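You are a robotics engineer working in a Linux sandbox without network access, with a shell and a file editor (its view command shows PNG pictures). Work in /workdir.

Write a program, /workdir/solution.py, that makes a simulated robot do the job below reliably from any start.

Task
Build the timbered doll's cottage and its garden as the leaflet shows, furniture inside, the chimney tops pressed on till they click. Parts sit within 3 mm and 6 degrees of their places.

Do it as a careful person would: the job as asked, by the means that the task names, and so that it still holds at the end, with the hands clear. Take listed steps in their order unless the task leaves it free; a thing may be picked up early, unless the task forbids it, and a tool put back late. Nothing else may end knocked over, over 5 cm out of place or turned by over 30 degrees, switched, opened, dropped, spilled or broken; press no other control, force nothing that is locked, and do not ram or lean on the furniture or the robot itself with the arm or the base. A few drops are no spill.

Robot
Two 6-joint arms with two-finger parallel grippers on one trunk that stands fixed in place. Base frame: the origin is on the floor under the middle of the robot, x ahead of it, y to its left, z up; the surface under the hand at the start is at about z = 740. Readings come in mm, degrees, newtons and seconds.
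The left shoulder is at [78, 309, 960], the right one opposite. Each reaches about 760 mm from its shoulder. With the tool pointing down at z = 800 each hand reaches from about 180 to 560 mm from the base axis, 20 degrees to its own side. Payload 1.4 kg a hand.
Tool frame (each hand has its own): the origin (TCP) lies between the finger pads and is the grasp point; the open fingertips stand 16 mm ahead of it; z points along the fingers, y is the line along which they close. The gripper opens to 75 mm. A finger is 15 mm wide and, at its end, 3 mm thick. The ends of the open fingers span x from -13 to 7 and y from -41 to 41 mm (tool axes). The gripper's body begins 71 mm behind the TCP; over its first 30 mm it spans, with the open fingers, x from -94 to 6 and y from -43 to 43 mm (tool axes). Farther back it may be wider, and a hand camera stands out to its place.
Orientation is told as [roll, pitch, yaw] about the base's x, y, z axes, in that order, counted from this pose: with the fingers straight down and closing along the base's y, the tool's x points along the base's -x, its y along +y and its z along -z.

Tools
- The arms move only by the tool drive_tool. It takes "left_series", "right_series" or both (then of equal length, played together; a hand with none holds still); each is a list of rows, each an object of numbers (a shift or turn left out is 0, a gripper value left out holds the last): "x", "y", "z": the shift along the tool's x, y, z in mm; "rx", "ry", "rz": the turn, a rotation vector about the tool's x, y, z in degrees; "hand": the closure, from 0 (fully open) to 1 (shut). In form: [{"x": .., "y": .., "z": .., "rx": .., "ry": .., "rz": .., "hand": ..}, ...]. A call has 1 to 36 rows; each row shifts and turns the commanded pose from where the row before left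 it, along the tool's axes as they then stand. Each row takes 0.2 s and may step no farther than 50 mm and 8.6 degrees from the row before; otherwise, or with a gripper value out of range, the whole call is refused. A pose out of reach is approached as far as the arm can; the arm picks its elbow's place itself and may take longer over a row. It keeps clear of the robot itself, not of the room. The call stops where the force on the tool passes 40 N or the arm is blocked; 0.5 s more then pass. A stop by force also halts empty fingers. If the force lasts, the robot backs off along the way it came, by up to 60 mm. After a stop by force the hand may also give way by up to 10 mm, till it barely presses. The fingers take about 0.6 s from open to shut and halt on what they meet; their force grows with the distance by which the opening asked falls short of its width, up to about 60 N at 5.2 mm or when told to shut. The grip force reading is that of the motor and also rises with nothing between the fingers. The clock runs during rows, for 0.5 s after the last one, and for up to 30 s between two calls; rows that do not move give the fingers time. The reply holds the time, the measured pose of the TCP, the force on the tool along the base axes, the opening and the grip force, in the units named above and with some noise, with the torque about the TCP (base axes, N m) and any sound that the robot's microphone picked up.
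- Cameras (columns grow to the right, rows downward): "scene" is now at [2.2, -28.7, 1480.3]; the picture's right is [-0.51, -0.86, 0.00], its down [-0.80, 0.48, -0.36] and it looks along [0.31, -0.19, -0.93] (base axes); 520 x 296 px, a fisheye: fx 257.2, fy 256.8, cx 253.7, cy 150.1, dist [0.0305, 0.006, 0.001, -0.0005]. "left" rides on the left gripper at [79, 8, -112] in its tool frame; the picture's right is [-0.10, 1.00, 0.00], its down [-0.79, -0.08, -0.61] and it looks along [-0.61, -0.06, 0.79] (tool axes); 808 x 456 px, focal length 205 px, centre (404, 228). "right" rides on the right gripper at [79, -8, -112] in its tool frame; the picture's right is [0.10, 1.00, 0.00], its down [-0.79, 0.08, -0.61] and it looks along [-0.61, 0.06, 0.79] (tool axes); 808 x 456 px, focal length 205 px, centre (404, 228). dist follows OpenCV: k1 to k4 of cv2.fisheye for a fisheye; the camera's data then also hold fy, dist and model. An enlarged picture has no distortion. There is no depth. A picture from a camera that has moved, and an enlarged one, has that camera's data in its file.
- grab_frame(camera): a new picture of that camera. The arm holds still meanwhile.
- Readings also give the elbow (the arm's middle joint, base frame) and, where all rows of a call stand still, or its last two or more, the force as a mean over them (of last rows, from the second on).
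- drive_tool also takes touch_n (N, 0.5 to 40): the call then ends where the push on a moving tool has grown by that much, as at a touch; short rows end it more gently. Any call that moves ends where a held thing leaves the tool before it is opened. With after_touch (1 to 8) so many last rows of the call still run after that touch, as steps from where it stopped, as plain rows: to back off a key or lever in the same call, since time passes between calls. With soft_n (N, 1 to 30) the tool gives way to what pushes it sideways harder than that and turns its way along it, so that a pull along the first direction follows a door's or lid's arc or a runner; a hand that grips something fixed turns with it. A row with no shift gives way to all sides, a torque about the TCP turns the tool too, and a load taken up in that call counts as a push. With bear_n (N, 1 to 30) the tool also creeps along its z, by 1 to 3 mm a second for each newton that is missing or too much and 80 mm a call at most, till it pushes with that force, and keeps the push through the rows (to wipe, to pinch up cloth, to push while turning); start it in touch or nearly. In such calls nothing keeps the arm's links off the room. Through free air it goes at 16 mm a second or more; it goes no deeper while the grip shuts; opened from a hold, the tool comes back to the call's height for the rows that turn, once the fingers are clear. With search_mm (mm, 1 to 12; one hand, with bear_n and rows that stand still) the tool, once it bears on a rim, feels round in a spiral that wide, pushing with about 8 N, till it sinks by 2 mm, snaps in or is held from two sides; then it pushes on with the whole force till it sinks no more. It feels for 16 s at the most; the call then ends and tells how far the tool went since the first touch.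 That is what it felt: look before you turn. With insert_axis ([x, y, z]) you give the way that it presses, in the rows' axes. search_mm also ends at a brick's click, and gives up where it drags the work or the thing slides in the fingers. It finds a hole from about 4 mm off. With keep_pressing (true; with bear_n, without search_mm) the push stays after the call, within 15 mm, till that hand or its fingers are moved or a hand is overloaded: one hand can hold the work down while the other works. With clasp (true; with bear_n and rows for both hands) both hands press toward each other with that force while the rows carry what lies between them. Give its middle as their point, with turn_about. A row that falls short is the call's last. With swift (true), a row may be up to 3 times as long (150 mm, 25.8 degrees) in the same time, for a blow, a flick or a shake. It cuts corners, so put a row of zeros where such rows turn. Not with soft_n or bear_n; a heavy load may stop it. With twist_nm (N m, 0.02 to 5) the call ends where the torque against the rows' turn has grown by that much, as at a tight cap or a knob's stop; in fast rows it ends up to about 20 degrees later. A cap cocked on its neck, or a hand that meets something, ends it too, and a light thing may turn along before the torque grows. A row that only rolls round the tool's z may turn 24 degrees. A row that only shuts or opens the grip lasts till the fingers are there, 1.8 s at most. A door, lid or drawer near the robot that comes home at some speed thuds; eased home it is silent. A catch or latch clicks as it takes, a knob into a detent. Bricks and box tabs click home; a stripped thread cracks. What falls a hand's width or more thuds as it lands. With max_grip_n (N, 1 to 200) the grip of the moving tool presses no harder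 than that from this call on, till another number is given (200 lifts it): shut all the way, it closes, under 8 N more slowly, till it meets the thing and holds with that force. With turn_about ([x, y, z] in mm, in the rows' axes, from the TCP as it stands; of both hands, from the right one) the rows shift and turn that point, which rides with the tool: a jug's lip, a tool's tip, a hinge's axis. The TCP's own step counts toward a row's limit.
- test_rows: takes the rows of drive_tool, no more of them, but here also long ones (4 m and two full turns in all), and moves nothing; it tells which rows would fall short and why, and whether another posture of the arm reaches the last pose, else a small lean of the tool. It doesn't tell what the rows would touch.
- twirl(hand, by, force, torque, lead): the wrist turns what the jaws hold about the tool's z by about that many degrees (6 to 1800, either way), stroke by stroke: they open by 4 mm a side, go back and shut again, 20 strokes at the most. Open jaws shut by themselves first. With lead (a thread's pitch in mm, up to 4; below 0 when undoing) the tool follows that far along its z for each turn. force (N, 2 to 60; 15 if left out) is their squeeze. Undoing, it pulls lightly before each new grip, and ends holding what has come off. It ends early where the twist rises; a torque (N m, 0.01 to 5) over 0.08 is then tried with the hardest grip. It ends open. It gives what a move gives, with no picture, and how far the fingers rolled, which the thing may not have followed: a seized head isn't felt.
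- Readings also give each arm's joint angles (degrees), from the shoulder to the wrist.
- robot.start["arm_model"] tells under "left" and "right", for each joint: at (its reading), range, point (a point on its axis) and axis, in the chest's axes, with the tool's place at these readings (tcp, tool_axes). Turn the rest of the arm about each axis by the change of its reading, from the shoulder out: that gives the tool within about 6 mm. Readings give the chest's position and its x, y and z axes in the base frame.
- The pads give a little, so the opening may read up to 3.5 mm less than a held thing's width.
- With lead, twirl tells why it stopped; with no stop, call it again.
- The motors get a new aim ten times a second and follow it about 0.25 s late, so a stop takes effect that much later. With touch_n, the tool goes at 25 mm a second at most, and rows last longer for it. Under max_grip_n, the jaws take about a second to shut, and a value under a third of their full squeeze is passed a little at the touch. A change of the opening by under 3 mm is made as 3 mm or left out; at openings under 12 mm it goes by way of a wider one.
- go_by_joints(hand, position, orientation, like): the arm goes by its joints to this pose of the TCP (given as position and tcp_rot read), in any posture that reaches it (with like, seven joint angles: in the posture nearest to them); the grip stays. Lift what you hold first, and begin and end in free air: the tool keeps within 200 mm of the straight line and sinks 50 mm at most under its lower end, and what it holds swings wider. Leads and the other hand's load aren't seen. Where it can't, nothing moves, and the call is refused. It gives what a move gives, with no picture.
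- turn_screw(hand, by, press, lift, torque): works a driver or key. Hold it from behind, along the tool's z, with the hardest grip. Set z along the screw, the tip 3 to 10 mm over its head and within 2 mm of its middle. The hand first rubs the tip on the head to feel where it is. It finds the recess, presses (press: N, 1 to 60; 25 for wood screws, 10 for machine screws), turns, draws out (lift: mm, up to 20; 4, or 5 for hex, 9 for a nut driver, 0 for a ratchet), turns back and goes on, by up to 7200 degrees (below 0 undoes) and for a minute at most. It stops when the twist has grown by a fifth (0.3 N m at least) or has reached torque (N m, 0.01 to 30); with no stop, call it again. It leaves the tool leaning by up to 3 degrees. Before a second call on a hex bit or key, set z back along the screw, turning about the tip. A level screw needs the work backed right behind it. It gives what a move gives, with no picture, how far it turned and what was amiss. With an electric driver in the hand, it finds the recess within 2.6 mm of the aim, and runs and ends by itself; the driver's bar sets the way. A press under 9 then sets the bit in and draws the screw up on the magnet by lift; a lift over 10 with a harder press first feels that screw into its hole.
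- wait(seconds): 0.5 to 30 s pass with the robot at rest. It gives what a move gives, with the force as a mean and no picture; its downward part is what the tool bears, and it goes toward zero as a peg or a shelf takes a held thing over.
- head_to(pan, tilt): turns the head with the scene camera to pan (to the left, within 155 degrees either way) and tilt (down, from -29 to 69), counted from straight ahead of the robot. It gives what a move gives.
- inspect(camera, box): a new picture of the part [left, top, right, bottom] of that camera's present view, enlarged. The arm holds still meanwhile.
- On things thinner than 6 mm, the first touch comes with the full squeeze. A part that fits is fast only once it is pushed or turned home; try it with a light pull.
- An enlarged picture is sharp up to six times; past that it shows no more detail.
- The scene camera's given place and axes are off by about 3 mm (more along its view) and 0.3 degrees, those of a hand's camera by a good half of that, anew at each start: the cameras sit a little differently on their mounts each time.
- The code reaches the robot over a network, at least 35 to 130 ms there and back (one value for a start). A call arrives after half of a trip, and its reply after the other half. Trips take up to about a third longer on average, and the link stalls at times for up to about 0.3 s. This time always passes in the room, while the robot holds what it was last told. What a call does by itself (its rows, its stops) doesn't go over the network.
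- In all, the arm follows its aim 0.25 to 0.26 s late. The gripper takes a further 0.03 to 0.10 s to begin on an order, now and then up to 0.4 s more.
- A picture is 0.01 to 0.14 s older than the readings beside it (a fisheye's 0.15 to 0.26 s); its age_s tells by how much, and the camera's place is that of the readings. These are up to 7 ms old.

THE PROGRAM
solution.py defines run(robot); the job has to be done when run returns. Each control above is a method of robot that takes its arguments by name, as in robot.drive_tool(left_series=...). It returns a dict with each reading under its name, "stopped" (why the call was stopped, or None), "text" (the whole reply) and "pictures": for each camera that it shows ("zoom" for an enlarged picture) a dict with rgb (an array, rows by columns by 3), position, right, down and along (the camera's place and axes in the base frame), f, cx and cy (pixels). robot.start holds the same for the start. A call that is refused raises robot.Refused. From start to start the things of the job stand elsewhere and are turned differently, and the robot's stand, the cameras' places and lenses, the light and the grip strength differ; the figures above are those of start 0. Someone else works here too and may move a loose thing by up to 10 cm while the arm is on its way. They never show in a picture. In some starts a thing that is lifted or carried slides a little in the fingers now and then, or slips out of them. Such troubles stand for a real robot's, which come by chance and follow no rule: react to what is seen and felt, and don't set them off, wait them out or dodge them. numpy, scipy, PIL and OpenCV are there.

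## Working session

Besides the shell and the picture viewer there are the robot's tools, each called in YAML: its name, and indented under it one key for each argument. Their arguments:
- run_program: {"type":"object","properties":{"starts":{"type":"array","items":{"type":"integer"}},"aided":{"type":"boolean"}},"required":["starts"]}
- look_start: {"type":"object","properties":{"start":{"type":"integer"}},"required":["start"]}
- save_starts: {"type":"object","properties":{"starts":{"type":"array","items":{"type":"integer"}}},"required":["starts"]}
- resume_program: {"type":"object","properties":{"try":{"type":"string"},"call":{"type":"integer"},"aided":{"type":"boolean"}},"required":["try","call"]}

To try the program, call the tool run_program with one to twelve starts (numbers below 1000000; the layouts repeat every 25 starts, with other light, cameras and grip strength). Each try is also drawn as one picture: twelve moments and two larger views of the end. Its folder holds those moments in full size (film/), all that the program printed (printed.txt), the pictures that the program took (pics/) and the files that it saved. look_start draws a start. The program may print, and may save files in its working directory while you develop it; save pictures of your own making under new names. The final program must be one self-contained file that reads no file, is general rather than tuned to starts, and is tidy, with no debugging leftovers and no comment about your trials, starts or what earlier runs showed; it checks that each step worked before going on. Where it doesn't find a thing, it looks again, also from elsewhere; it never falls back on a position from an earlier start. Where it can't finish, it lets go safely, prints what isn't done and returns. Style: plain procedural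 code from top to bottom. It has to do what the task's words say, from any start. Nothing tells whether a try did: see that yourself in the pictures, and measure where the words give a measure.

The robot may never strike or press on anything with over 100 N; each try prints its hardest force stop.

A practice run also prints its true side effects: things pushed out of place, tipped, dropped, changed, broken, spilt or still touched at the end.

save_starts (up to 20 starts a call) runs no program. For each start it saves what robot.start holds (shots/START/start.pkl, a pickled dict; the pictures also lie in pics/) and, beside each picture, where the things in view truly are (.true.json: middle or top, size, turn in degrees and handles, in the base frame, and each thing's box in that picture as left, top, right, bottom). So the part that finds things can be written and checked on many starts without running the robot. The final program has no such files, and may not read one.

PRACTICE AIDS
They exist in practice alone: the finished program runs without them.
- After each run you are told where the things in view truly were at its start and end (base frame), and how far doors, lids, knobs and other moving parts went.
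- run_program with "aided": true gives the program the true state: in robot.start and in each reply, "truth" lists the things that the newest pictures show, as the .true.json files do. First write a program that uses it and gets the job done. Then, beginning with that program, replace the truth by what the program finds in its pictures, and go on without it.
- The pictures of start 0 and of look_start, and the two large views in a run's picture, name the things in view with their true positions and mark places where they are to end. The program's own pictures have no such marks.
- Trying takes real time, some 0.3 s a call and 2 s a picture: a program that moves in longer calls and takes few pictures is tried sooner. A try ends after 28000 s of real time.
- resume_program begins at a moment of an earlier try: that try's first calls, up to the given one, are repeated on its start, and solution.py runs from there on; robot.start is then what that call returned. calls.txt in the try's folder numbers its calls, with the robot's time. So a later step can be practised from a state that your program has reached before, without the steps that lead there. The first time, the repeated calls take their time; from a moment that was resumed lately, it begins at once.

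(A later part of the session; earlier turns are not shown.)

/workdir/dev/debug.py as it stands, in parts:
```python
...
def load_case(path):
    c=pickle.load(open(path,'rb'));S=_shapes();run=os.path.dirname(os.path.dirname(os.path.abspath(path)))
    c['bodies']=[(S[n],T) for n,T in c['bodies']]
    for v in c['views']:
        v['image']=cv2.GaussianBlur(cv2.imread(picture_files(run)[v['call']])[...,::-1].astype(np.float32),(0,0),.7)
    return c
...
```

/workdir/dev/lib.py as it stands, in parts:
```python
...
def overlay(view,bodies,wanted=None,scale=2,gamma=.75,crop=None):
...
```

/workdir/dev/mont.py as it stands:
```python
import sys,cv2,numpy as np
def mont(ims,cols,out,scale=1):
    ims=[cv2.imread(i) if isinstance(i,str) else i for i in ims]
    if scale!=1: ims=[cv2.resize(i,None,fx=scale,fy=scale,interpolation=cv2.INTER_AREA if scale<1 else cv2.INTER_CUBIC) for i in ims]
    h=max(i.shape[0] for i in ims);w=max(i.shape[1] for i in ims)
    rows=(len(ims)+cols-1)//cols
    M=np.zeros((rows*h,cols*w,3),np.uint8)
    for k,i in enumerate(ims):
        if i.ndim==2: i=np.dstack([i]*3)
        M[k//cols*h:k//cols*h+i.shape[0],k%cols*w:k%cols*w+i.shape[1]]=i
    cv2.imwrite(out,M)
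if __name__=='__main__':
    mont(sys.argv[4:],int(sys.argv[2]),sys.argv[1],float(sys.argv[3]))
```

View /workdir/v/a.png

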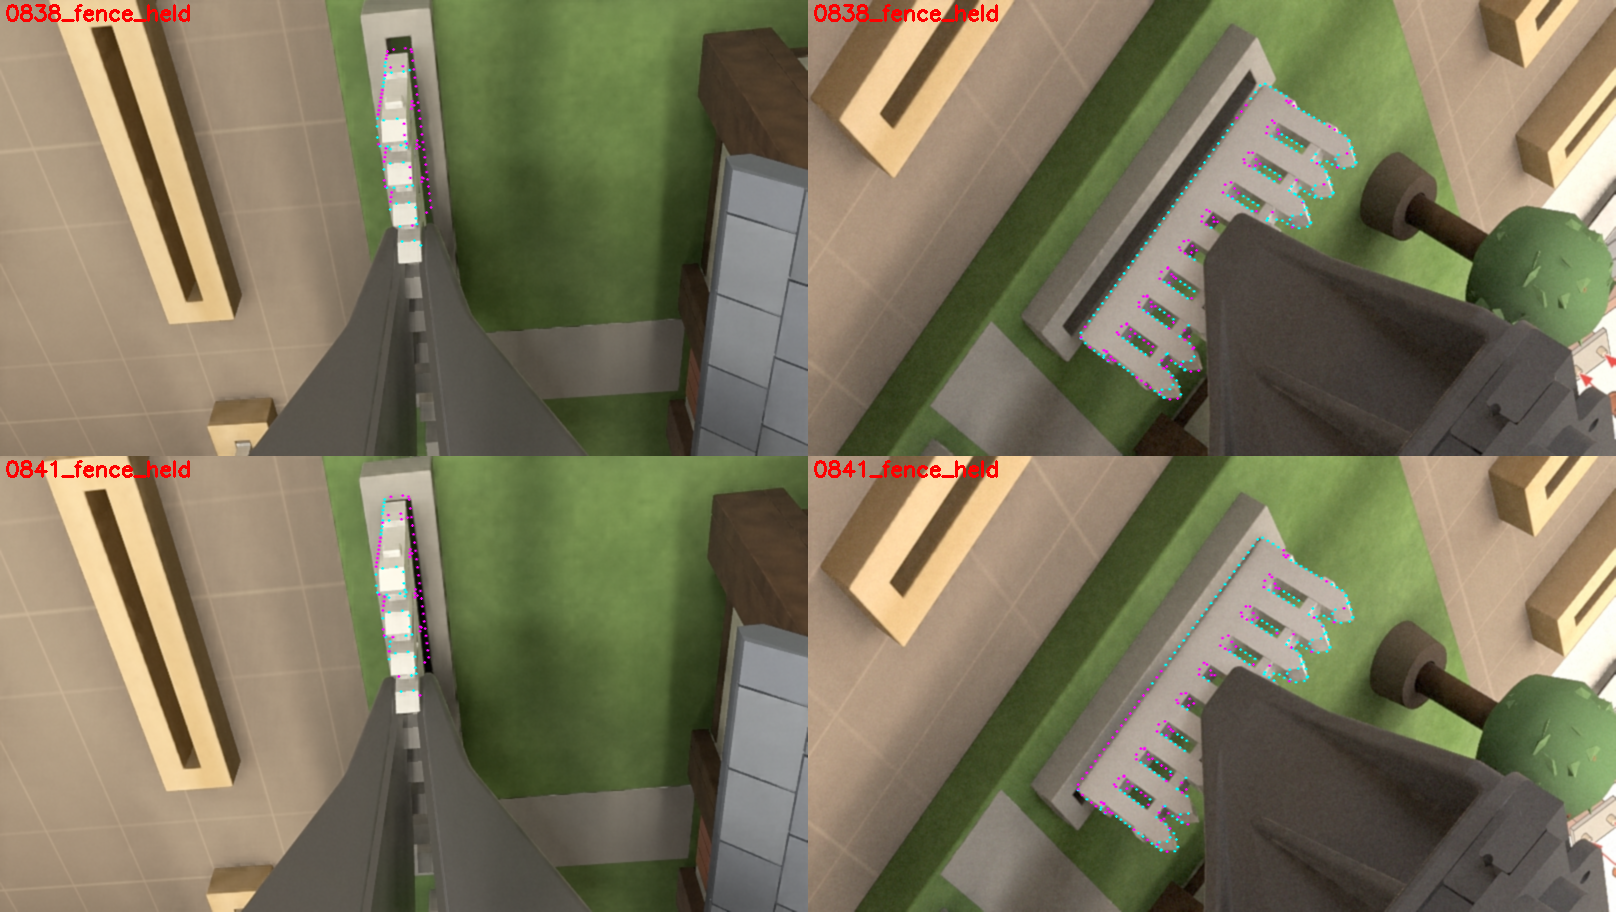

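```bash
cd /workdir && cat > dev/t.py <<'X'
from lib import *
ims=[]
for n in ('0838','0841'):
    c=load_case(glob.glob('/workdir/runs/034_start5/dbg/%s*'%n)[0])
    B=c['bodies']+[(KINDS[c['kind']]['shape'],c['T'])]
    print(c['T'][:3,3])
    for v in c['views']:
        print(v['T'][:3,3],v['f'],v['found'])
        ims.append(overlay(v,B,None,scale=2.2,crop=((-100,62,22),380)))
mont(ims,2,'/workdir/v/a.png',1)
X
python3 dev/t.py; sed -n 1,400p src/c_see.py
```

```text
[-99.63  52.1   26.11]
[-86.55 135.62 170.95] 865.5 0.46686746987951805
[-323.69   -8.56  225.14] 1226.9 0.6595289079229122
[-100.5    53.08   21.57]
[-85.77 135.53 166.02] 873.6 0.484375
[-323.69   -8.48  225.22] 1226.9 0.6501766784452296
# ---------------------------------------------------------------------------
# Pictures: projecting shapes into them and fitting poses to their edges
# ---------------------------------------------------------------------------

BLOOM = 0.22  # pixels by which a bright face seems to spread into a black one


def camera_pose(picture):
    R = np.column_stack([picture["right"], picture["down"], picture["along"]])
    u, _, vt = np.linalg.svd(R)
    return pose(picture["position"], u @ vt)


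def make_view(picture, T):
    """A picture without distortion, with the pose of its camera."""
    image = np.asarray(picture["rgb"], np.float32)
    return {"image": cv2.GaussianBlur(image, (0, 0), 0.7), "T": T, "f": float(picture["f"]),
            "centre": np.array([picture["cx"], picture["cy"]], float) - 0.5,
            "size": np.array(image.shape[1::-1]), "gain": np.ones(3)}


def project(view, points):
    """Pixels and depths of points."""
    local = apply(inverse(view["T"]), points)
    depth = np.maximum(local[..., 2], 1e-3)
    return view["centre"] + view["f"] * local[..., :2] / depth[..., None], local[..., 2]


def rays(view, pixels):
    """Directions through pixels, scaled to unit depth."""
    local = np.c_[(pixels - view["centre"]) / view["f"], np.ones(len(pixels))]
    return local @ view["T"][:3, :3].T


def sample(view, pixels):
    flat = pixels.reshape(-1, 2).astype(np.float32)
    rows = -(-len(flat) // 1000)
    grid = np.resize(flat, (rows, 1000, 2))
    got = cv2.remap(view["image"], grid, None, cv2.INTER_LINEAR, borderMode=cv2.BORDER_REPLICATE)
    return got.reshape(-1, 3)[:len(flat)].reshape(pixels.shape[:-1] + (3,))


def lit(colour, up):
    """How a colour looks on a face whose normal points so far up: sides are dim and warm, highlights subdued."""
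    colour = colour * (1 - np.float32([0.45, 0.48, 0.52]) * (1 - np.clip(up, -0.5, 1)))
    return np.minimum(colour, 0.35 * colour + 128)


def cast(bodies, origin, directions):
    """What rays meet first: its depth, its colour and its normal."""
    n = len(directions)
    depth, facing = np.full(n, np.inf), np.tile(Z, (n, 1))
    colour = np.tile(np.array(TABLE, float), (n, 1))
    for form, T in bodies:
        o = apply(inverse(T), origin)
        d = directions @ T[:3, :3]
        per = (1 / np.where(np.abs(d) < 1e-9, 1e-9, d)).astype(np.float32)
        a, b = (form["low"].min(0) - o) * per, (form["high"].max(0) - o) * per
        near = np.flatnonzero(np.maximum(np.minimum(a, b).max(1), 0) <= np.maximum(a, b).min(1))
        enter, leave = 0.0, np.inf
        for k in range(3):
            a = (form["low"][:, k] - o[k]).astype(np.float32) * per[near, k, None]
            b = (form["high"][:, k] - o[k]).astype(np.float32) * per[near, k, None]
            enter, leave = np.maximum(enter, np.minimum(a, b)), np.minimum(leave, np.maximum(a, b))
        ray, part = np.nonzero(enter <= leave)
        if not len(ray):
            continue
        ray = near[ray]
        normals = form["planes"][part, :, :3]
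        rate = np.einsum("ijk,ik->ij", normals, d[ray])
        rate[np.abs(rate) < 1e-9] = 1e-9
        t = -(form["planes"][..., :3] @ o + form["planes"][..., 3])[part] / rate
        entering = np.where(rate < 0, t, -np.inf)
        face, first = entering.argmax(1), entering.max(1)
        hit = np.flatnonzero((first <= np.where(rate > 0, t, np.inf).min(1)) & (first > 0) & (first < depth[ray]))
        hit = hit[np.argsort(-first[hit])]
        depth[ray[hit]], colour[ray[hit]] = first[hit], form["colours"][part[hit]]
        facing[ray[hit]] = normals[hit, face[hit]] @ T[:3, :3].T
    return depth, colour, facing


def visible_edges(view, bodies, wanted, pitch=5.0, most=900):
    """Points on the edges of the wanted bodies that should show, with the colours on both sides."""
    origin = view["T"][:3, 3]
    found = []
    for index in wanted:
        form, T = bodies[index]
        facing = np.einsum("ijk,ik->ij", form["sides"], apply(inverse(T), origin) - form["at"]) > 0
        pixel, depth = project(view, apply(T, form["at"]))
        keep = np.where(form["smooth"], facing[:, 0] != facing[:, 1], facing.any(1))
        keep &= (depth > 20) & (pixel > 4).all(1) & (pixel < view["size"] - 5).all(1)
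        keep = np.flatnonzero(keep)
        run = project(view, apply(T, form["at"][keep] + 0.1 * form["along"][keep]))[0] - pixel[keep]
        share = np.linalg.norm(run, axis=1) * 10 * form["length"][keep] / pitch
        share *= min(1, 2 * most / (np.minimum(share, 1).sum() + 1))
        chosen = form["lot"][keep] < share
        keep, run = keep[chosen], unit(run[chosen])
        found.append((np.full(len(keep), index), keep, form["at"][keep], pixel[keep], depth[keep],
                      np.c_[-run[:, 1], run[:, 0]]))
    body, number, at, pixel, depth, normal = (np.concatenate(column) for column in zip(*found))
    n = len(body)
    met, colour, facing = cast(bodies, origin, rays(view, np.r_[pixel, pixel - normal, pixel + normal]))
    _, before, after = lit(colour, facing[:, 2:]).reshape(3, n, 3)
    masked = (before[:, 0] < 0) | (after[:, 0] < 0)
    keep = (met[:n] > depth - 0.15) & (np.linalg.norm(after - before, axis=1) > 14) & ~masked
    return {"body": body[keep], "number": number[keep], "at": at[keep], "normal": normal[keep],
            "before": before[keep], "after": after[keep]}


def edge_points(edges, bodies):
    points = np.zeros_like(edges["at"])
    for index in np.unique(edges["body"]):
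        mine = edges["body"] == index
        points[mine] = apply(bodies[index][1], edges["at"][mine])
    return points


def edge_response(view, edges, pixel, reach):
    """How steep the picture is at whole pixels along each edge's normal, and how much it looks like that edge."""
    steps = np.arange(-reach - 2, reach + 3)
    profile = sample(view, pixel[:, None] + steps[None, :, None] * edges["normal"][:, None]) / view["gain"]
    slope = np.linalg.norm(profile[:, 3:-1] - profile[:, 1:-3], axis=2)
    logs = np.log(profile + 20)
    before, after = logs[:, :-4] - np.log(edges["before"] + 20)[:, None], logs[:, 4:] - np.log(edges["after"] + 20)[:, None]
    miss = colour_miss(before, 0.6, 0.25) + colour_miss(after, 0.6, 0.25) + colour_miss(after - before, 0.45, 0.18)
    strength = (slope / (0.15 * np.linalg.norm(edges["after"] - edges["before"], axis=1)[:, None] + 6)) ** 2
    return slope, strength / (1 + strength) * 1.6 / (1 + miss)


def colour_miss(ratio, shade_scale, hue_scale):
    """The squared size of a logarithmic colour ratio, with shade forgiven more than hue."""
    shade = ratio.mean(-1, keepdims=True)
    return (shade[..., 0] / shade_scale) ** 2 + ((ratio - shade) ** 2).sum(-1) / hue_scale ** 2


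def edge_matches(view, edges, pixel, reach):
    """For each edge point the three best places along its normal, and their quality."""
    slope, quality = edge_response(view, edges, pixel, reach + 1)
    left, middle, right = slope[:, :-2], slope[:, 1:-1], slope[:, 2:]
    quality = np.where((middle >= left) & (middle > right), quality[:, 1:-1], 0)
    offset = np.arange(-reach, reach + 1) + 0.5 * (left - right) / np.minimum(left - 2 * middle + right, -1e-6)
    light = edges["after"].sum(1), edges["before"].sum(1)
    offset += BLOOM * ((light[0] - light[1]) / (light[0] + light[1]))[:, None]
    best = np.argsort(-quality, axis=1)[:, :3]
    return np.take_along_axis(offset, best, 1), np.take_along_axis(quality, best, 1)


def edge_gradient(view, points, normal):
    """How far an edge point moves along its normal in the picture, per millimetre in space."""
    local = apply(inverse(view["T"]), points)
    g = np.c_[normal, -(normal * local[:, :2]).sum(1) / local[:, 2]] * (view["f"] / local[:, 2:])
    return g @ view["T"][:3, :3].T


def pick_matches(offset, quality, moved, sigma):
    """The residual and weight of the match that best suits the present fit."""
    residual = offset - moved[:, None]
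    weight = np.where(quality > 0.12, quality, 0) / (1 + (residual / sigma) ** 2) ** 2
    best = weight.argmax(1)[:, None]
    return np.take_along_axis(residual, best, 1)[:, 0], np.take_along_axis(weight, best, 1)[:, 0]


def spread(mm, degrees):
    """The covariance of a pose from its standard deviations."""
    return np.diag(np.r_[np.broadcast_to(mm, 3), np.radians(np.broadcast_to(degrees, 3))] ** 2.0)


def best_shift(view, edges, pixel, reach):
    """The shift of all edge points in the picture that most of them agree with."""
    quality = edge_response(view, edges, pixel, reach)[1]
    grid = np.mgrid[-reach:reach + 1, -reach:reach + 1].reshape(2, -1).T
    grid = grid[np.linalg.norm(grid, axis=1) <= reach]
    heading = np.round(np.arctan2(edges["normal"][:, 1], edges["normal"][:, 0]) * 12 / np.pi).astype(int) % 24
    votes = np.zeros(len(grid))
    for h in np.unique(heading):
        mine = heading == h
        at = grid @ unit(edges["normal"][mine].mean(0))
        votes += np.interp(at, np.arange(-reach, reach + 1), quality[mine].sum(0)) / mine.sum() ** 0.25
    return grid[votes.argmax()]


def view_slack(view, point):
    """How far what one view tells of a pose may be off, however sharp it is: most of all along its line of sight."""
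    sight = point - view["T"][:3, 3]
    slack = spread(0.15, 0.2)
    slack[:3, :3] += np.outer(sight, sight) * 0.005 ** 2
    return slack


def fit(views, bodies, wanted, T, cov, camera=False, reaches=(5, 3, 2), search=0, most=900):
    """Refines the pose T, of the wanted bodies or of the camera, so that their edges meet those seen.

    Returns the pose, its covariance and the share of the edges that were found.
    """
    prior, information = T, np.linalg.inv(cov)
    bodies, views = list(bodies), list(views)
    for stage, reach in enumerate(([search] if search else []) + list(reaches)):
        if camera:
            views = [dict(view, T=T) for view in views]
        else:
            for index in wanted:
                bodies[index] = (bodies[index][0], T)
        groups = []
        for view in views:
            edges = visible_edges(view, bodies, wanted, 3.0, most)
            if len(edges["at"]) < 6:
                continue
            points = edge_points(edges, bodies)
            pixel = project(view, points)[0]
            g = edge_gradient(view, points, edges["normal"])
            J = np.c_[g, np.cross(points - T[:3, 3], g)] * (-1 if camera else 1)
            slack = view_slack(view, T[:3, 3]) * (len(views) > 1)
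            if search and stage == 0:
                offset = edges["normal"] @ best_shift(view, edges, pixel, reach)
                groups.append((J, np.tile(offset[:, None], 3), np.full((len(J), 3), 0.2), slack))
            else:
                groups.append((J, *edge_matches(view, edges, pixel, reach), slack))
        if not groups:
            return prior, cov, 0.0
        away, twists = twist_between(prior, T), np.zeros((len(groups), 6))
        for sigma in np.geomspace(reach * 0.9, max(0.7, reach * 0.3), 6):
            told, met = [], []
            for (J, offset, quality, slack), own in zip(groups, twists):
                residual, weight = pick_matches(offset, quality, J @ own, sigma)
                weighted = J.T * weight / (1.5 * max(1.0, sigma)) ** 2
                damping = np.linalg.inv(np.eye(6) + weighted @ J @ slack)
                told.append((damping @ weighted @ J, damping @ weighted @ (residual + J @ own), slack))
                met.append((weight > 0.08) & (np.abs(residual) < 1.2))
            normal_matrix = information + sum(A for A, _, _ in told)
            twist = np.linalg.solve(normal_matrix, sum(b for _, b, _ in told) - information @ away)
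            twists = [twist + slack @ (b - A @ twist) for A, b, slack in told]
        T = nudged(T, twist)
    return T, np.linalg.inv(normal_matrix), float(np.concatenate(met).mean())
```

View /workdir/v/a.png

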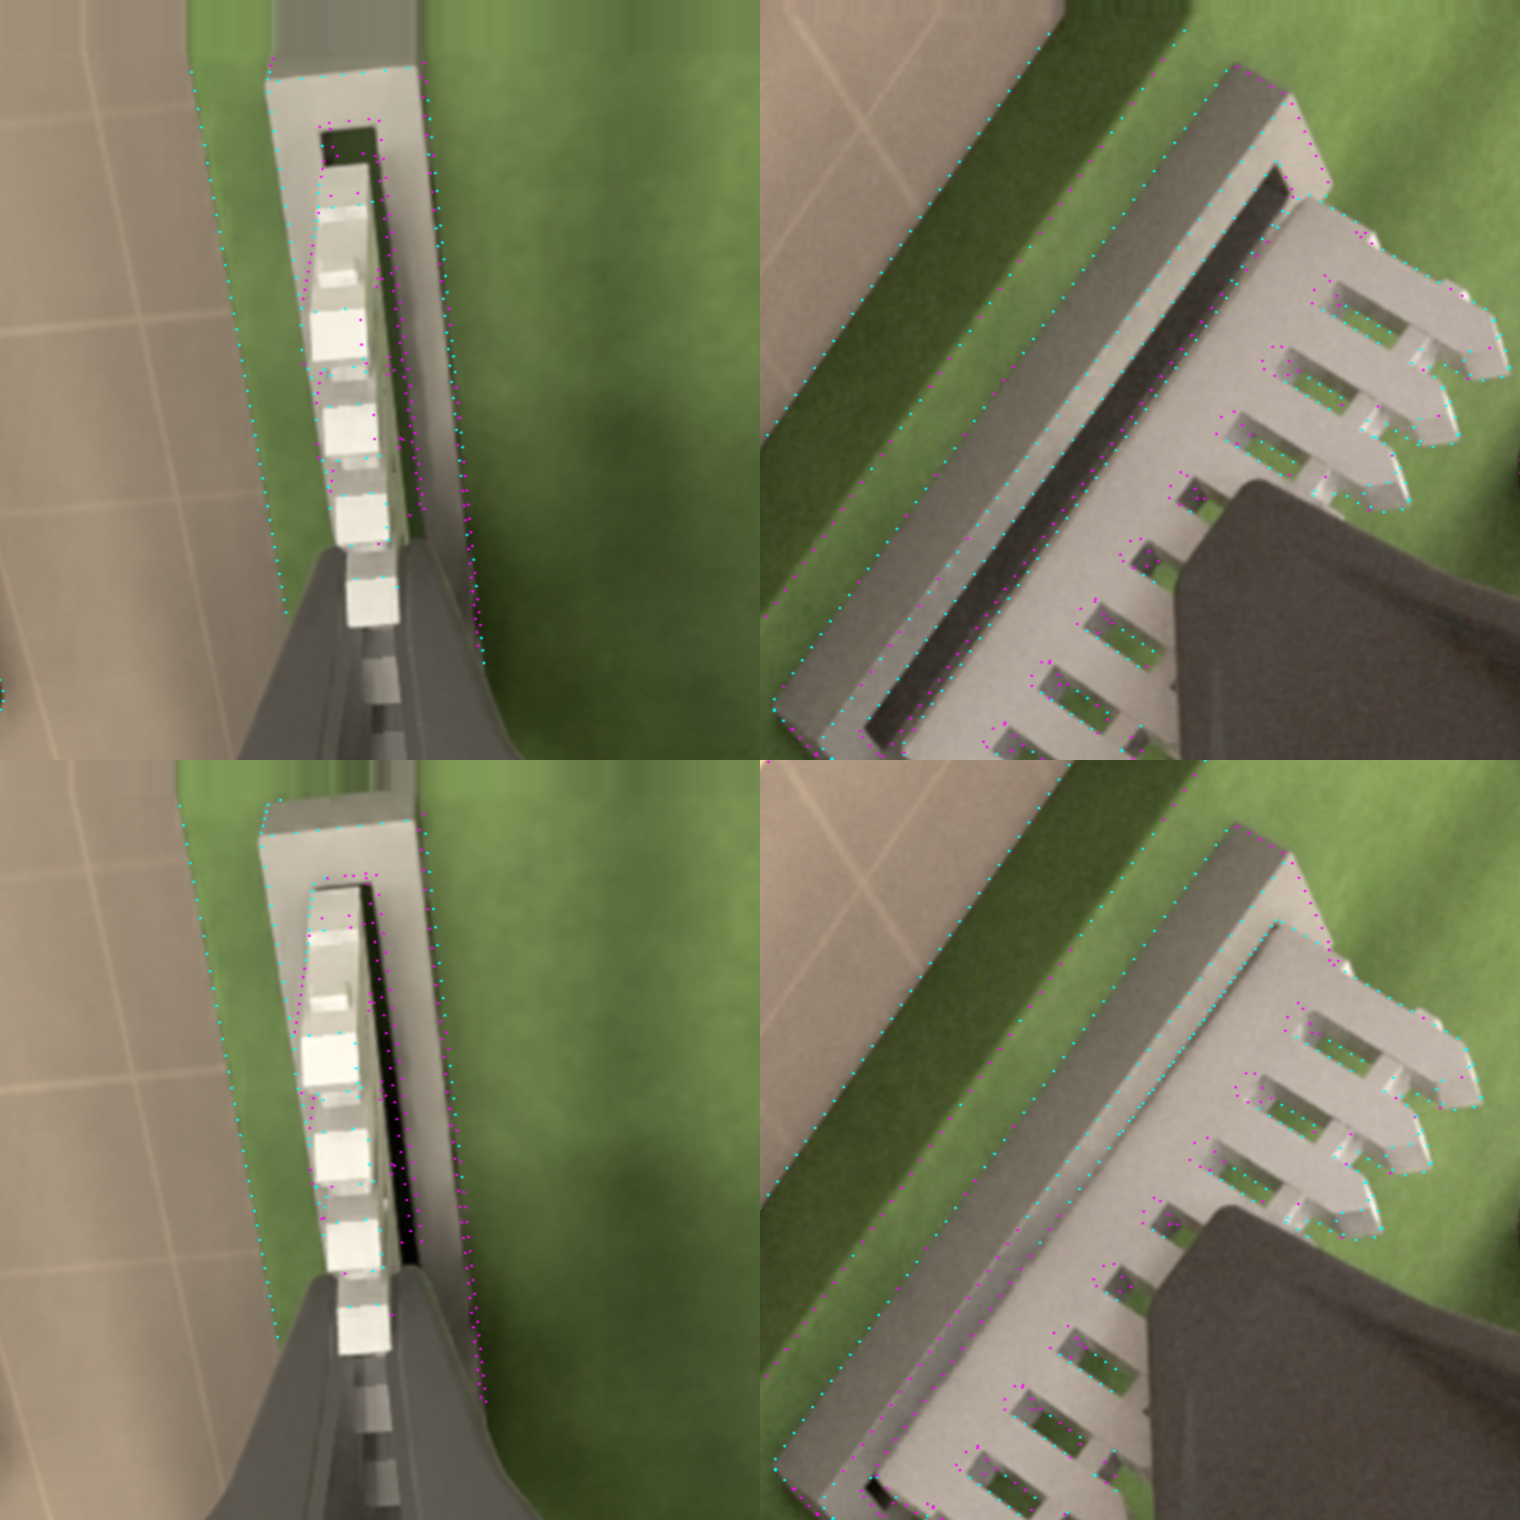

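```bash
cd /workdir && cat dev/pmodel.py; cat src/a_geom.py | sed -n 75,171p
```

```text
from fitmodel import *
GRASS=(98,124,56);PINE=(211,166,102);STONE=(176,163,140);OAK=(88,61,42);MAT=(137,114,90);EARTH=(113,89,67);BRASS=(150,105,25);PLASTER=(225,210,180);DARK=(35,30,25)
P0=dict(bx=-28,bl=170,bw=250,bh=12,fx=80,fy=140,pw=22,px0=-112,px1=-44,post=12,gw=5,gd=3.5,ph=58,hx=40,hy=70,dy=20,pegr=2,pegh=4,
 sx=15,sy=28,sdx=20,sdy=44,sw=3,sh=3,ox=0,oy=-41,odx=38,ody=18,rx=-36,ry=-103,ri=11,ro=14,rh=4,tx=-28,ty=106,tri=3.5,tro=8.5,th=12,nx=-100,ny=52,ndx=5,ndy=63,nw=4,nh=8)
_c={}
def cached(f):
    def g(P,*a):
        class D(dict):
            def __getitem__(s,k): used.add(k);return dict.__getitem__(s,k)
        keys=_c.get((f.__name__,a))
        if keys is not None:
            key=(f.__name__,a,tuple(P[k] for k in keys))
            if key in _c: return _c[key]
        used=set();r=shape(f(D(P),*a),3.);keys=sorted(used);_c[(f.__name__,a)]=keys
        if len(_c)>300:
            for k in [k for k in _c if len(k)==3][:100]: del _c[k]
        _c[(f.__name__,a,tuple(P[k] for k in keys))]=r;return r
    return g
@cached
def m_lawn(P):
    b=P['bh']
    return [box(P['bx'],0,P['bl'],P['bw'],0,b,GRASS),box(0,0,P['fx'],P['fy'],b,b+.2,PINE),block(P['px0'],P['px1'],-P['pw']/2,P['pw']/2,b,b+.2,STONE)]
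@cached
def m_posts(P):
    b=P['bh'];out=[];h=P['post']/2;g=P['gw']/2;c=h-P['gd'];top=b+P['ph']
    for sx in(-1,1):
        for sy in(-1,1):
            x,y=sx*P['hx'],sy*P['hy']
            def bl(a0,a1,b0,b1): return block(x+sx*a0,x+sx*a1,y+sy*b0,y+sy*b1,b,top,OAK)
            out+=[bl(-c,h,-c,h),bl(-h,-c,g,h),bl(g,h,-h,-c),bl(-h,-g,-h,-g),disc(x,y,P['pegr'],top,top+P['pegh'],BRASS,12)]
    for sy in(-1,1):
        x,y=-P['hx'],sy*P['dy']
        out+=[block(x-h,x-g,y-h,y+h,b,top,OAK),block(x+g,x+h,y-h,y+h,b,top,OAK),block(x-g,x+g,y-c,y+c,b,top,OAK)]
    return out
@cached
def m_frames(P):
    b=P['bh']
    out=frame(P['sx'],P['sy'],P['sdx'],P['sdy'],P['sw'],b,b+P['sh'],OAK)+frame(P['ox'],P['oy'],P['odx'],P['ody'],P['sw'],b,b+P['sh'],STONE)
    for s in(-1,1): out+=frame(P['nx'],s*P['ny'],P['ndx'],P['ndy'],P['nw'],b,b+P['nh'],STONE)
    return out
@cached
def m_rings(P):
    b=P['bh']
    return ring(P['rx'],P['ry'],P['ri'],P['ro'],b,b+P['rh'],STONE)+ring(P['tx'],P['ty'],P['tri'],P['tro'],b,b+P['th'],EARTH)
@cached
def m_mat(P): return [block(P['mx0'],P['mx1'],P['my0'],P['my1'],-9,0,MAT)]
P0.update(mx0=-260,mx1=57,my0=-385,my1=400)
def house(P,K): return [(m(P),K) for m in(m_lawn,m_posts,m_frames,m_rings)]
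def set_gain(v,B):
    w,h=v['size'];g=np.mgrid[5:h:12,5:w:12];px=np.c_[g[1].ravel(),g[0].ravel()].astype(float)
    d,c,wh=cast(B,v['T'][:3,3],rays(v,px));m=(wh>=0)&(c[:,0]>0)
    if m.sum()>20: v['gain']=np.median(sample(v,px[m])/c[m],0)
P0.update(bh=12,sh=4,ndx=4.6,ndy=64.4,nw=3.8,ri=10.8,ro=14.4,tri=3.7,pegr=2.3,sdx=20,sdy=44,gd=3.5,mx0=-255,mx1=65,my0=-390,my1=390)
PLASTER=(255,255,225);BEAM=(125,92,62);RED=(225,95,65);GLASS=(150,165,150);BRICK=(190,100,72);SLATE=(118,118,122);TILE=(185,100,68);PINK=(215,140,140);CLAY=(200,112,66);LEAF=(78,112,52);BARK=(92,60,40);CASK=(150,98,54);BLUE=(70,95,140);WHITE=(215,205,185);CAP=(160,148,125)
def decal(y0,y1,z0,z1,c,t=2.1): return block(-t,t,y0,y1,z0,z1,c)
P0.update(wh=58,bi=3.5,b0=17,b1=21,b2=52.5,b3=56.3,sw_=3.4,st1=23.6,st2=11.8,dw=22,dh=46,ww=18,w0=27,w1=45,hw=16,hl=12,hh=14,hs=4.8,hc=1,gh=7,ghl=12,fh=14)
@cached
def m_panel(P,kind):
    L=dict(long=134,side=74,door=34,win=44)[kind];e=L/2-P['bi']
    out=[box(0,0,4,L,0,P['wh'],PLASTER),decal(-e,e,P['b2'],P['b3'],BEAM)]
    if kind!='door': out.append(decal(-e,e,P['b0'],P['b1'],BEAM))
    if kind in('long','side'):
        for y in([k*P['st1'] for k in range(-2,3)] if kind=='long' else[-P['st2'],P['st2']]): out.append(decal(y-P['sw_']/2,y+P['sw_']/2,2,P['b2'],BEAM))
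    if kind=='door': out.append(decal(-P['dw']/2,P['dw']/2,0,P['dh'],RED))
    if kind=='win': out.append(decal(-P['ww']/2+1,P['ww']/2-1,P['w0']+1,P['w1']-1,GLASS))
    return out
@cached
def m_holder(P,L,hk):
    h=P[hk];w=P['hw']/2;s=P['hs']/2;l=L/2+P['hc']/2;e=L/2+P['hl']/2
    return [block(-w,-s,-e,e,0,h,PINE),block(s,w,-e,e,0,h,PINE),block(-s,s,l,e,0,h,PINE),block(-s,s,-e,-l,0,h,PINE)]
P0.update(gt=7.5,gtw=62,gtop=48.5,gb=41,gz0=33,gz1=36,gzw=14,gl0=8.5,gl1=11.5,glw=36)
@cached
def m_gable(P):
    return [solid([(x,y,z) for x in(-2,2) for y,z in((-P['gb'],P['gt']),(P['gb'],P['gt']),(0,P['gtop']))],PLASTER),box(0,0,4,P['gtw'],0,P['gt'],PLASTER),decal(-P['gzw'],P['gzw'],P['gz0'],P['gz1'],BEAM),decal(-P['glw'],P['glw'],P['gl0'],P['gl1'],BEAM)]
P0.update(kp=7.1,kw=4.4,kt=26.5,ktop=29,kr0=18,kr1=22,kb=8)
@cached
def m_fence(P):
    out=[box(0,0,4,62,0,P['kb'],WHITE),box(0,0,2.5,60,P['kr0'],P['kr1'],WHITE)]
    for k in range(-4,5):
        y=k*P['kp'];w=P['kw']/2
        out.append(solid([(x,y+a,z) for x in(-2,2) for a,z in((-w,P['kb']),(w,P['kb']),(-w,P['kt']),(w,P['kt']),(0,P['ktop']))],WHITE))
    return out
@cached
def m_stair(P): return [block(-9,9,-21+6*k,21,7*k,7*k+7,PINE) for k in range(7)]
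P0.update(f0=26,f1=28.5,fmx=16,fmy=36,fbx=15,fby=34,fux=12,fuy=24,fo=10,fo0=3,fo1=19)
@cached
def m_fire(P): return [box(0,0,P['fby'],P['fbx'],0,P['f0'],BRICK),box(0,0,P['fmy'],P['fmx'],P['f0'],P['f1'],OAK),box(0,0,P['fuy'],P['fux'],P['f1'],46,BRICK),box(0,0,2*P['fo'],P['fbx']+.2,P['fo0'],P['fo1'],(70,62,52))]
P0.update(lt=5,lrh=13,lry=70,lrw=11,lrl=90,lsw=4.8,lsl=63,lpy=0,lpx=0,lpl=44,lpt=4,lph=29,lfx=0,lfy=31,lfdx=22,lfdy=38,lfw=3,lfh=9)
@cached
def m_loft(P):
    out=[box(0,0,96,156,0,P['lt'],PINE),box(P['lpx'],P['lpy'],P['lpl'],P['lpt'],P['lt'],P['lph'],PLASTER)]+frame(P['lfx'],P['lfy'],P['lfdx'],P['lfdy'],P['lfw'],P['lt'],P['lfh'],BLUE)
    for s in(-1,1):
        y=s*P['lry'];w=P['lrw']/2;g=P['lsw']/2;e=P['lrl']/2;l=P['lsl']/2;z=(P['lt'],P['lrh'])
        out+=[block(-e,e,y-w,y-g,*z,OAK),block(-e,e,y+g,y+w,*z,OAK),block(l,e,y-g,y+g,*z,OAK),block(-e,-l,y-g,y+g,*z,OAK)]
    return out
P0.update(re=57,rt=3,rz=60,rl=82,rbw=8,rbt=70,rbl=82,rsy=-48,rsx=18,rsl=22,rst=70.5,rpw=9.5,rpc=76,rpt=78,rpw2=7.5)
@cached
def m_roof(P):
    t=P['rt'];out=[solid([(s*x,y,z) for y in(-P['rl'],P['rl']) for x,z in((P['re'],t/2**.5),(P['re']-t/2**.5,0),(0,P['rz']),(0,P['rz']-t*2**.5))],SLATE) for s in(-1,1)]
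    y=P['rsy'];sq=lambda w,z:[(a*w/2,y+b*w/2,z) for a in(-1,1) for b in(-1,1)]
    return out+[box(0,0,P['rbw'],2*P['rbl'],P['rz']-P['rbw']/2,P['rbt'],TILE),box(0,y,P['rsx'],P['rsl'],P['rz']-P['rsx']/2,P['rst'],BRICK),solid(sq(P['rpw'],P['rst'])+sq(P['rpw'],P['rpc'])+sq(P['rpw2'],P['rpt']),PINE)]
P0.update(cb=6,cht=2.5,cp0=7.5,cp1=15,cpw=14,cph=10,cq0=-17.5,cq1=7,cqw=19,cqh=10)
@cached
def m_cot(P): return [block(-10,10,-18,18-P['cht'],0,P['cb'],OAK),block(-10,10,18-P['cht'],18,0,17,OAK),block(-P['cpw']/2,P['cpw']/2,P['cp0'],P['cp1'],P['cb'],P['cph'],WHITE),block(-P['cqw']/2,P['cqw']/2,P['cq0'],P['cq1'],P['cb'],P['cqh'],PINK)]
P0.update(mbx=18,mby=22,m0=20,m1=23,mpy=9,mpr=2.5,mpc=29,mpr2=1.5,mtop=31)
@cached
def m_chim(P):
    out=[box(0,0,P['mbx'],P['mby'],0,P['m0'],BRICK),box(0,0,22,34,P['m0'],P['m1'],CAP)]
    for s in(-1,1): out+=[disc(0,s*P['mpy'],P['mpr'],P['m1'],P['mpc'],PINE,12),cone(0,s*P['mpy'],P['mpr'],P['mpr2'],P['mpc'],P['mtop'],PINE,12)]
    return out
P0.update(ar0=8.5,ar1=10,ah=26)
@cached
def m_barrel(P): h=P['ah'];return [cone(0,0,P['ar0'],P['ar1'],0,h*.35,CASK),disc(0,0,P['ar1'],h*.35,h*.65,CASK),cone(0,0,P['ar1'],P['ar0'],h*.65,h,CASK)]
P0.update(ux=-220,uy=45,uw=20,uh=14,ur=4)
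@cached
def m_stand(P): return [box(0,0,P['uw'],P['uw'],0,P['uh'],PINE),disc(0,0,P['ur'],P['uh'],P['uh']+.1,(90,70,45))]
SLOTS=[('long',30,232),('side',-74,200),('side',-22,200),('door',-22,320),('win',-74,320),('win',-126,182)]
def fixed(P):
    I=np.eye(4);B=house(P,flat_pose(P['kx'],P['ky']))+[(m_mat(P),I),(m_stand(P),flat_pose(P['ux'],P['uy']))]
    for k,x,y in SLOTS: B+=[(m_panel(P,k),flat_pose(x,y)),(m_holder(P,dict(long=134,side=74,door=34,win=44)[k],'hh'),flat_pose(x,y))]
    for x in(-130,-78): B+=[(m_gable(P),flat_pose(x,-215)),(m_holder(P,62,'gh'),flat_pose(x,-215))]
    for y in(55,-55): B+=[(m_fence(P),flat_pose(-160,y)),(m_holder(P,62,'fh'),flat_pose(-160,y))]
    return B
LOOSE5=dict(stair=(15,356,53),fire=(-23,272,-9),loft=(-215,190,166),roof=(2,-250,0),cot=(-61,-367,196),chim=(-177,-336,36),barrel=(-187,-181,0))
P0.update(kx=-1.5,ky=0)
for k,v in LOOSE5.items(): P0.update({k+'_x':v[0],k+'_y':v[1],k+'_a':v[2]})
def loose(P): return [(globals()['m_'+k](P),flat_pose(P[k+'_x'],P[k+'_y'],0,P[k+'_a'])) for k in LOOSE5]
def scene5(P): return fixed(P)+loose(P)
P0.update(p0=5.9,p1=5.2,p2=5.2,p3=6.5,pz1=2.5,pz2=11,pz3=13,pz4=14,pd=4.6,pot_x=-181,pot_y=-202,pot_z=6.2,pot_a=0,pot_t=88)
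@cached
def m_pot(P): return [cone(0,0,P['p0'],P['p1'],0,P['pz1'],CLAY),cone(0,0,P['p1'],P['p2'],P['pz1'],P['pz2'],CLAY),cone(0,0,P['p2'],P['p3'],P['pz2'],P['pz3'],CLAY),disc(0,0,P['p3'],P['pz3'],P['pz4'],CLAY),disc(0,0,P['pd'],P['pz4'],P['pz4']+.1,DARK)]
P0.update(tr0=2,tr1=3.3,tr2=3.3,tz1=2.5,tz2=35,tc0=5,tc1=13,tz3=39,tc2=16,tz4=46,tc3=16.5,tz5=53,tc4=13.5,tz6=62,tc5=6,tz7=69,tree_x=-170,tree_y=-212,tree_z=3,tree_a=-80,tree_t=75)
@cached
def m_tree(P):
    prof=[(P['tc0'],P['tz2']),(P['tc1'],P['tz3']),(P['tc2'],P['tz4']),(P['tc3'],P['tz5']),(P['tc4'],P['tz6']),(P['tc5'],P['tz7'])]
    return [cone(0,0,P['tr0'],P['tr1'],0,P['tz1'],BARK),cone(0,0,P['tr1'],P['tr2'],P['tz1'],P['tz2'],BARK)]+[cone(0,0,a[0],b[0],a[1],b[1],LEAF) for a,b in zip(prof,prof[1:])]
def lying(P,k): return pose((P[k+'_x'],P[k+'_y'],P[k+'_z']),turn(Z,P[k+'_a'])@turn(Y,P[k+'_t']))
def scene5b(P): return scene5(P)+[(m_pot(P),lying(P,'pot')),(m_tree(P),lying(P,'tree'))]
def yaw_of(T):
    return np.degrees(np.arctan2(T[1, 0], T[0, 0]))


def angle_between(a, b):
    return np.degrees(np.arccos(np.clip(unit(a) @ unit(b), -1, 1)))


# ---------------------------------------------------------------------------
# Shapes: unions of coloured convex solids
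# ---------------------------------------------------------------------------

MAX_PLANES = 26


def solid(points, colour, smooth=False):
    """The convex hull of points, as planes and edges."""
    points = np.asarray(points, float)
    hull = ConvexHull(points)
    planes = []
    for plane in hull.equations:
        if not any(np.abs(plane - known).max() < 1e-4 for known in planes):
            planes.append(plane)
    edges = []
    for i, neighbours in enumerate(hull.neighbors):
        for j in neighbours[neighbours > i]:
            a, b = hull.equations[i, :3], hull.equations[j, :3]
            if a @ b < 0.9999:
                ends = np.intersect1d(hull.simplices[i], hull.simplices[j])
                edges.append((points[ends[0]], points[ends[1]], a, b, smooth and a @ b > 0.8))
    planes += [planes[0]] * (MAX_PLANES - len(planes))
    return {"points": points[hull.vertices], "planes": np.array(planes), "edges": edges,
            "colour": np.array(colour, float)}


def block(x0, x1, y0, y1, z0, z1, colour):
    return solid([(x, y, z) for x in (x0, x1) for y in (y0, y1) for z in (z0, z1)], colour)


def box(x, y, dx, dy, z0, z1, colour):
    return block(x - dx / 2, x + dx / 2, y - dy / 2, y + dy / 2, z0, z1, colour)


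def circle(x, y, z, radius, n=20):
    a = np.arange(n) * 2 * np.pi / n
    return np.c_[x + radius * np.cos(a), y + radius * np.sin(a), np.full(n, z)]


def cone(x, y, r0, r1, z0, z1, colour, n=20):
    return solid(np.r_[circle(x, y, z0, r0, n), circle(x, y, z1, r1, n)], colour, True)


def disc(x, y, radius, z0, z1, colour, n=20):
    return cone(x, y, radius, radius, z0, z1, colour, n)


def ring(x, y, inner, outer, z0, z1, colour, n=16):
    rims = [circle(x, y, z, r, n) for z in (z0, z1) for r in (inner, outer)]
    return [solid([rim[k] for rim in rims for k in (i - 1, i)], colour, True) for i in range(n)]


def frame(x, y, dx, dy, wall, z0, z1, colour):
    """Four walls around a pocket of dx by dy."""
    return ([box(x + s * (dx + wall) / 2, y, wall, dy + 2 * wall, z0, z1, colour) for s in (-1, 1)]
            + [box(x, y + s * (dy + wall) / 2, dx, wall, z0, z1, colour) for s in (-1, 1)])


def skin(solids, spacing):
    """Points all over the surface of solids, their corners among them."""
    found = [s["points"] for s in solids]
    for s in solids:
        for a, b, c in s["points"][ConvexHull(s["points"]).simplices]:
            n = int(2 * max(np.linalg.norm(b - a), np.linalg.norm(c - a)) / spacing) + 1
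            u, v = np.mgrid[:n + 1, :n + 1].reshape(2, -1, 1) / n
            found.append((a + u * (b - a) + v * (c - a))[(u + v)[:, 0] < 1.001])
    points = np.concatenate(found)
    return points[np.unique(np.round(points / spacing), axis=0, return_index=True)[1]]


def shape(solids, spacing=1.5):
    """Packs solids into arrays, with sample points along their edges."""
    samples = []
    for s in solids:
        for a, b, n0, n1, smooth in s["edges"]:
            length = np.linalg.norm(b - a)
            count = max(1, int(length / spacing))
            for k in range(count if length > 0.8 else 0):
                samples.append(np.r_[a + (b - a) * (k + 0.5) / count, (b - a) / length, n0, n1,
                                     smooth, length / count, (k * 0.618 + len(samples) // 97 * 0.37) % 1])
    samples = np.array(samples)
    low = np.array([s["points"].min(0) for s in solids])
    high = np.array([s["points"].max(0) for s in solids])
    return {"planes": np.array([s["planes"] for s in solids]), "low": low, "high": high,
            "colours": np.array([s["colour"] for s in solids]),
            "points": np.concatenate([s["points"] for s in solids]),
            "at": samples[:, :3], "along": samples[:, 3:6], "sides": samples[:, 6:12].reshape(-1, 2, 3),
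            "smooth": samples[:, 12] > 0, "length": samples[:, 13], "lot": samples[:, 14]}
```

```bash
cd /workdir && cat dev/fitmodel.py; ls dev
```

```text
"""joint fit of model parameters, body poses and camera poses (development only)"""
import sys; sys.path.insert(0,'/workdir/dev')
from lib import *
def fit_model(build,P,free,views,schedule=(8,5,3,2,2),fixed=(),cam_sigma=(20,.1),verbose=True,psig=2.):
    """build(P)-> list of (shape,T); views are moved in place"""
    for reach in schedule:
        B=build(P);dB=[]
        for k in free:
            Q=dict(P);Q[k]+=.002;dB.append(build(Q))
        nv=len(views);n=6*nv+len(free);data=[]
        for i,v in enumerate(views):
            extra=v.get('extra',[])
            e=visible_edges(v,B+extra,range(len(B)),pitch=3,most=2500)
            pts=edge_points(e,B);px=project(v,pts)[0]
            off,q=edge_matches(v,e,px,reach);g=edge_gradient(v,pts,e['normal'])
            J=np.zeros((len(pts),6+len(free)));J[:,:3]=-g;J[:,3:6]=-np.cross(pts-v['T'][:3,3],g)
            for j,Bj in enumerate(dB):
                for b in range(len(B)):
                    if Bj[b][0] is B[b][0] and np.array_equal(Bj[b][1],B[b][1]): continue
                    m=e['body']==b
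                    if not m.any(): continue
                    at=Bj[b][0]['at']
                    from scipy.spatial import cKDTree
                    if 'tree' not in Bj[b][0]: Bj[b][0]['tree']=cKDTree(np.c_[at,np.abs(Bj[b][0]['along'])])
                    dd,ii=Bj[b][0]['tree'].query(np.c_[e['at'][m],np.abs(B[b][0]['along'][e['number'][m]])])
                    d=apply(Bj[b][1],at[ii])-pts[m];d[dd>.02]=0
                    J[m,6+j]=(d*g[m]).sum(1)/.002
            data.append((J,off,q,np.r_[6*i+np.arange(6),6*nv+np.arange(len(free))]))
        x=np.zeros(n)
        for sig in np.geomspace(reach*.8,max(.7,reach*.25),6):
            H=np.diag(np.r_[np.tile([cam_sigma[0]**-2]*3+[cam_sigma[1]**-2]*3,nv),[psig**-2]*len(free)]);b=-H@x
            for i in fixed: H[6*i:6*i+6,6*i:6*i+6]+=np.eye(6)*1e12
            rs=[]
            for J,off,q,idx in data:
                r,w=pick_matches(off,q,J@x[idx],sig);H[np.ix_(idx,idx)]+=J.T@(J*w[:,None]);b[idx]+=J.T@(w*r);rs.append((w>.1).mean())
            x+=np.linalg.solve(H,b)
        for i,v in enumerate(views): v['T']=nudged(v['T'],x[6*i:6*i+6])
        for j,k in enumerate(free): P[k]+=x[6*nv+j]
    sd=np.sqrt(np.diag(np.linalg.inv(H)))[6*nv:]
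    if verbose:
        print('inliers',np.round(rs,2));print(', '.join(f'{k}={P[k]:.2f}'+(f'(+-{s:.2f})' if s>.15 else '') for k,s in zip(free,sd)))
    return P
D.pkl
OFF.pkl
P.pkl
Pf.pkl
V5d.pkl
__pycache__
batch.py
build.py
case.py
debug.py
ed.py
exp.py
explore.py
f1.py
f2.py
f3.py
f4.py
f5.py
f6.py
f7.py
fitmodel.py
go.sh
kin.py
lib.py
looks.py
mini.py
mont.py
plot.py
pmodel.py
show.py
t.py
t2.py
world.py
x1.py
```

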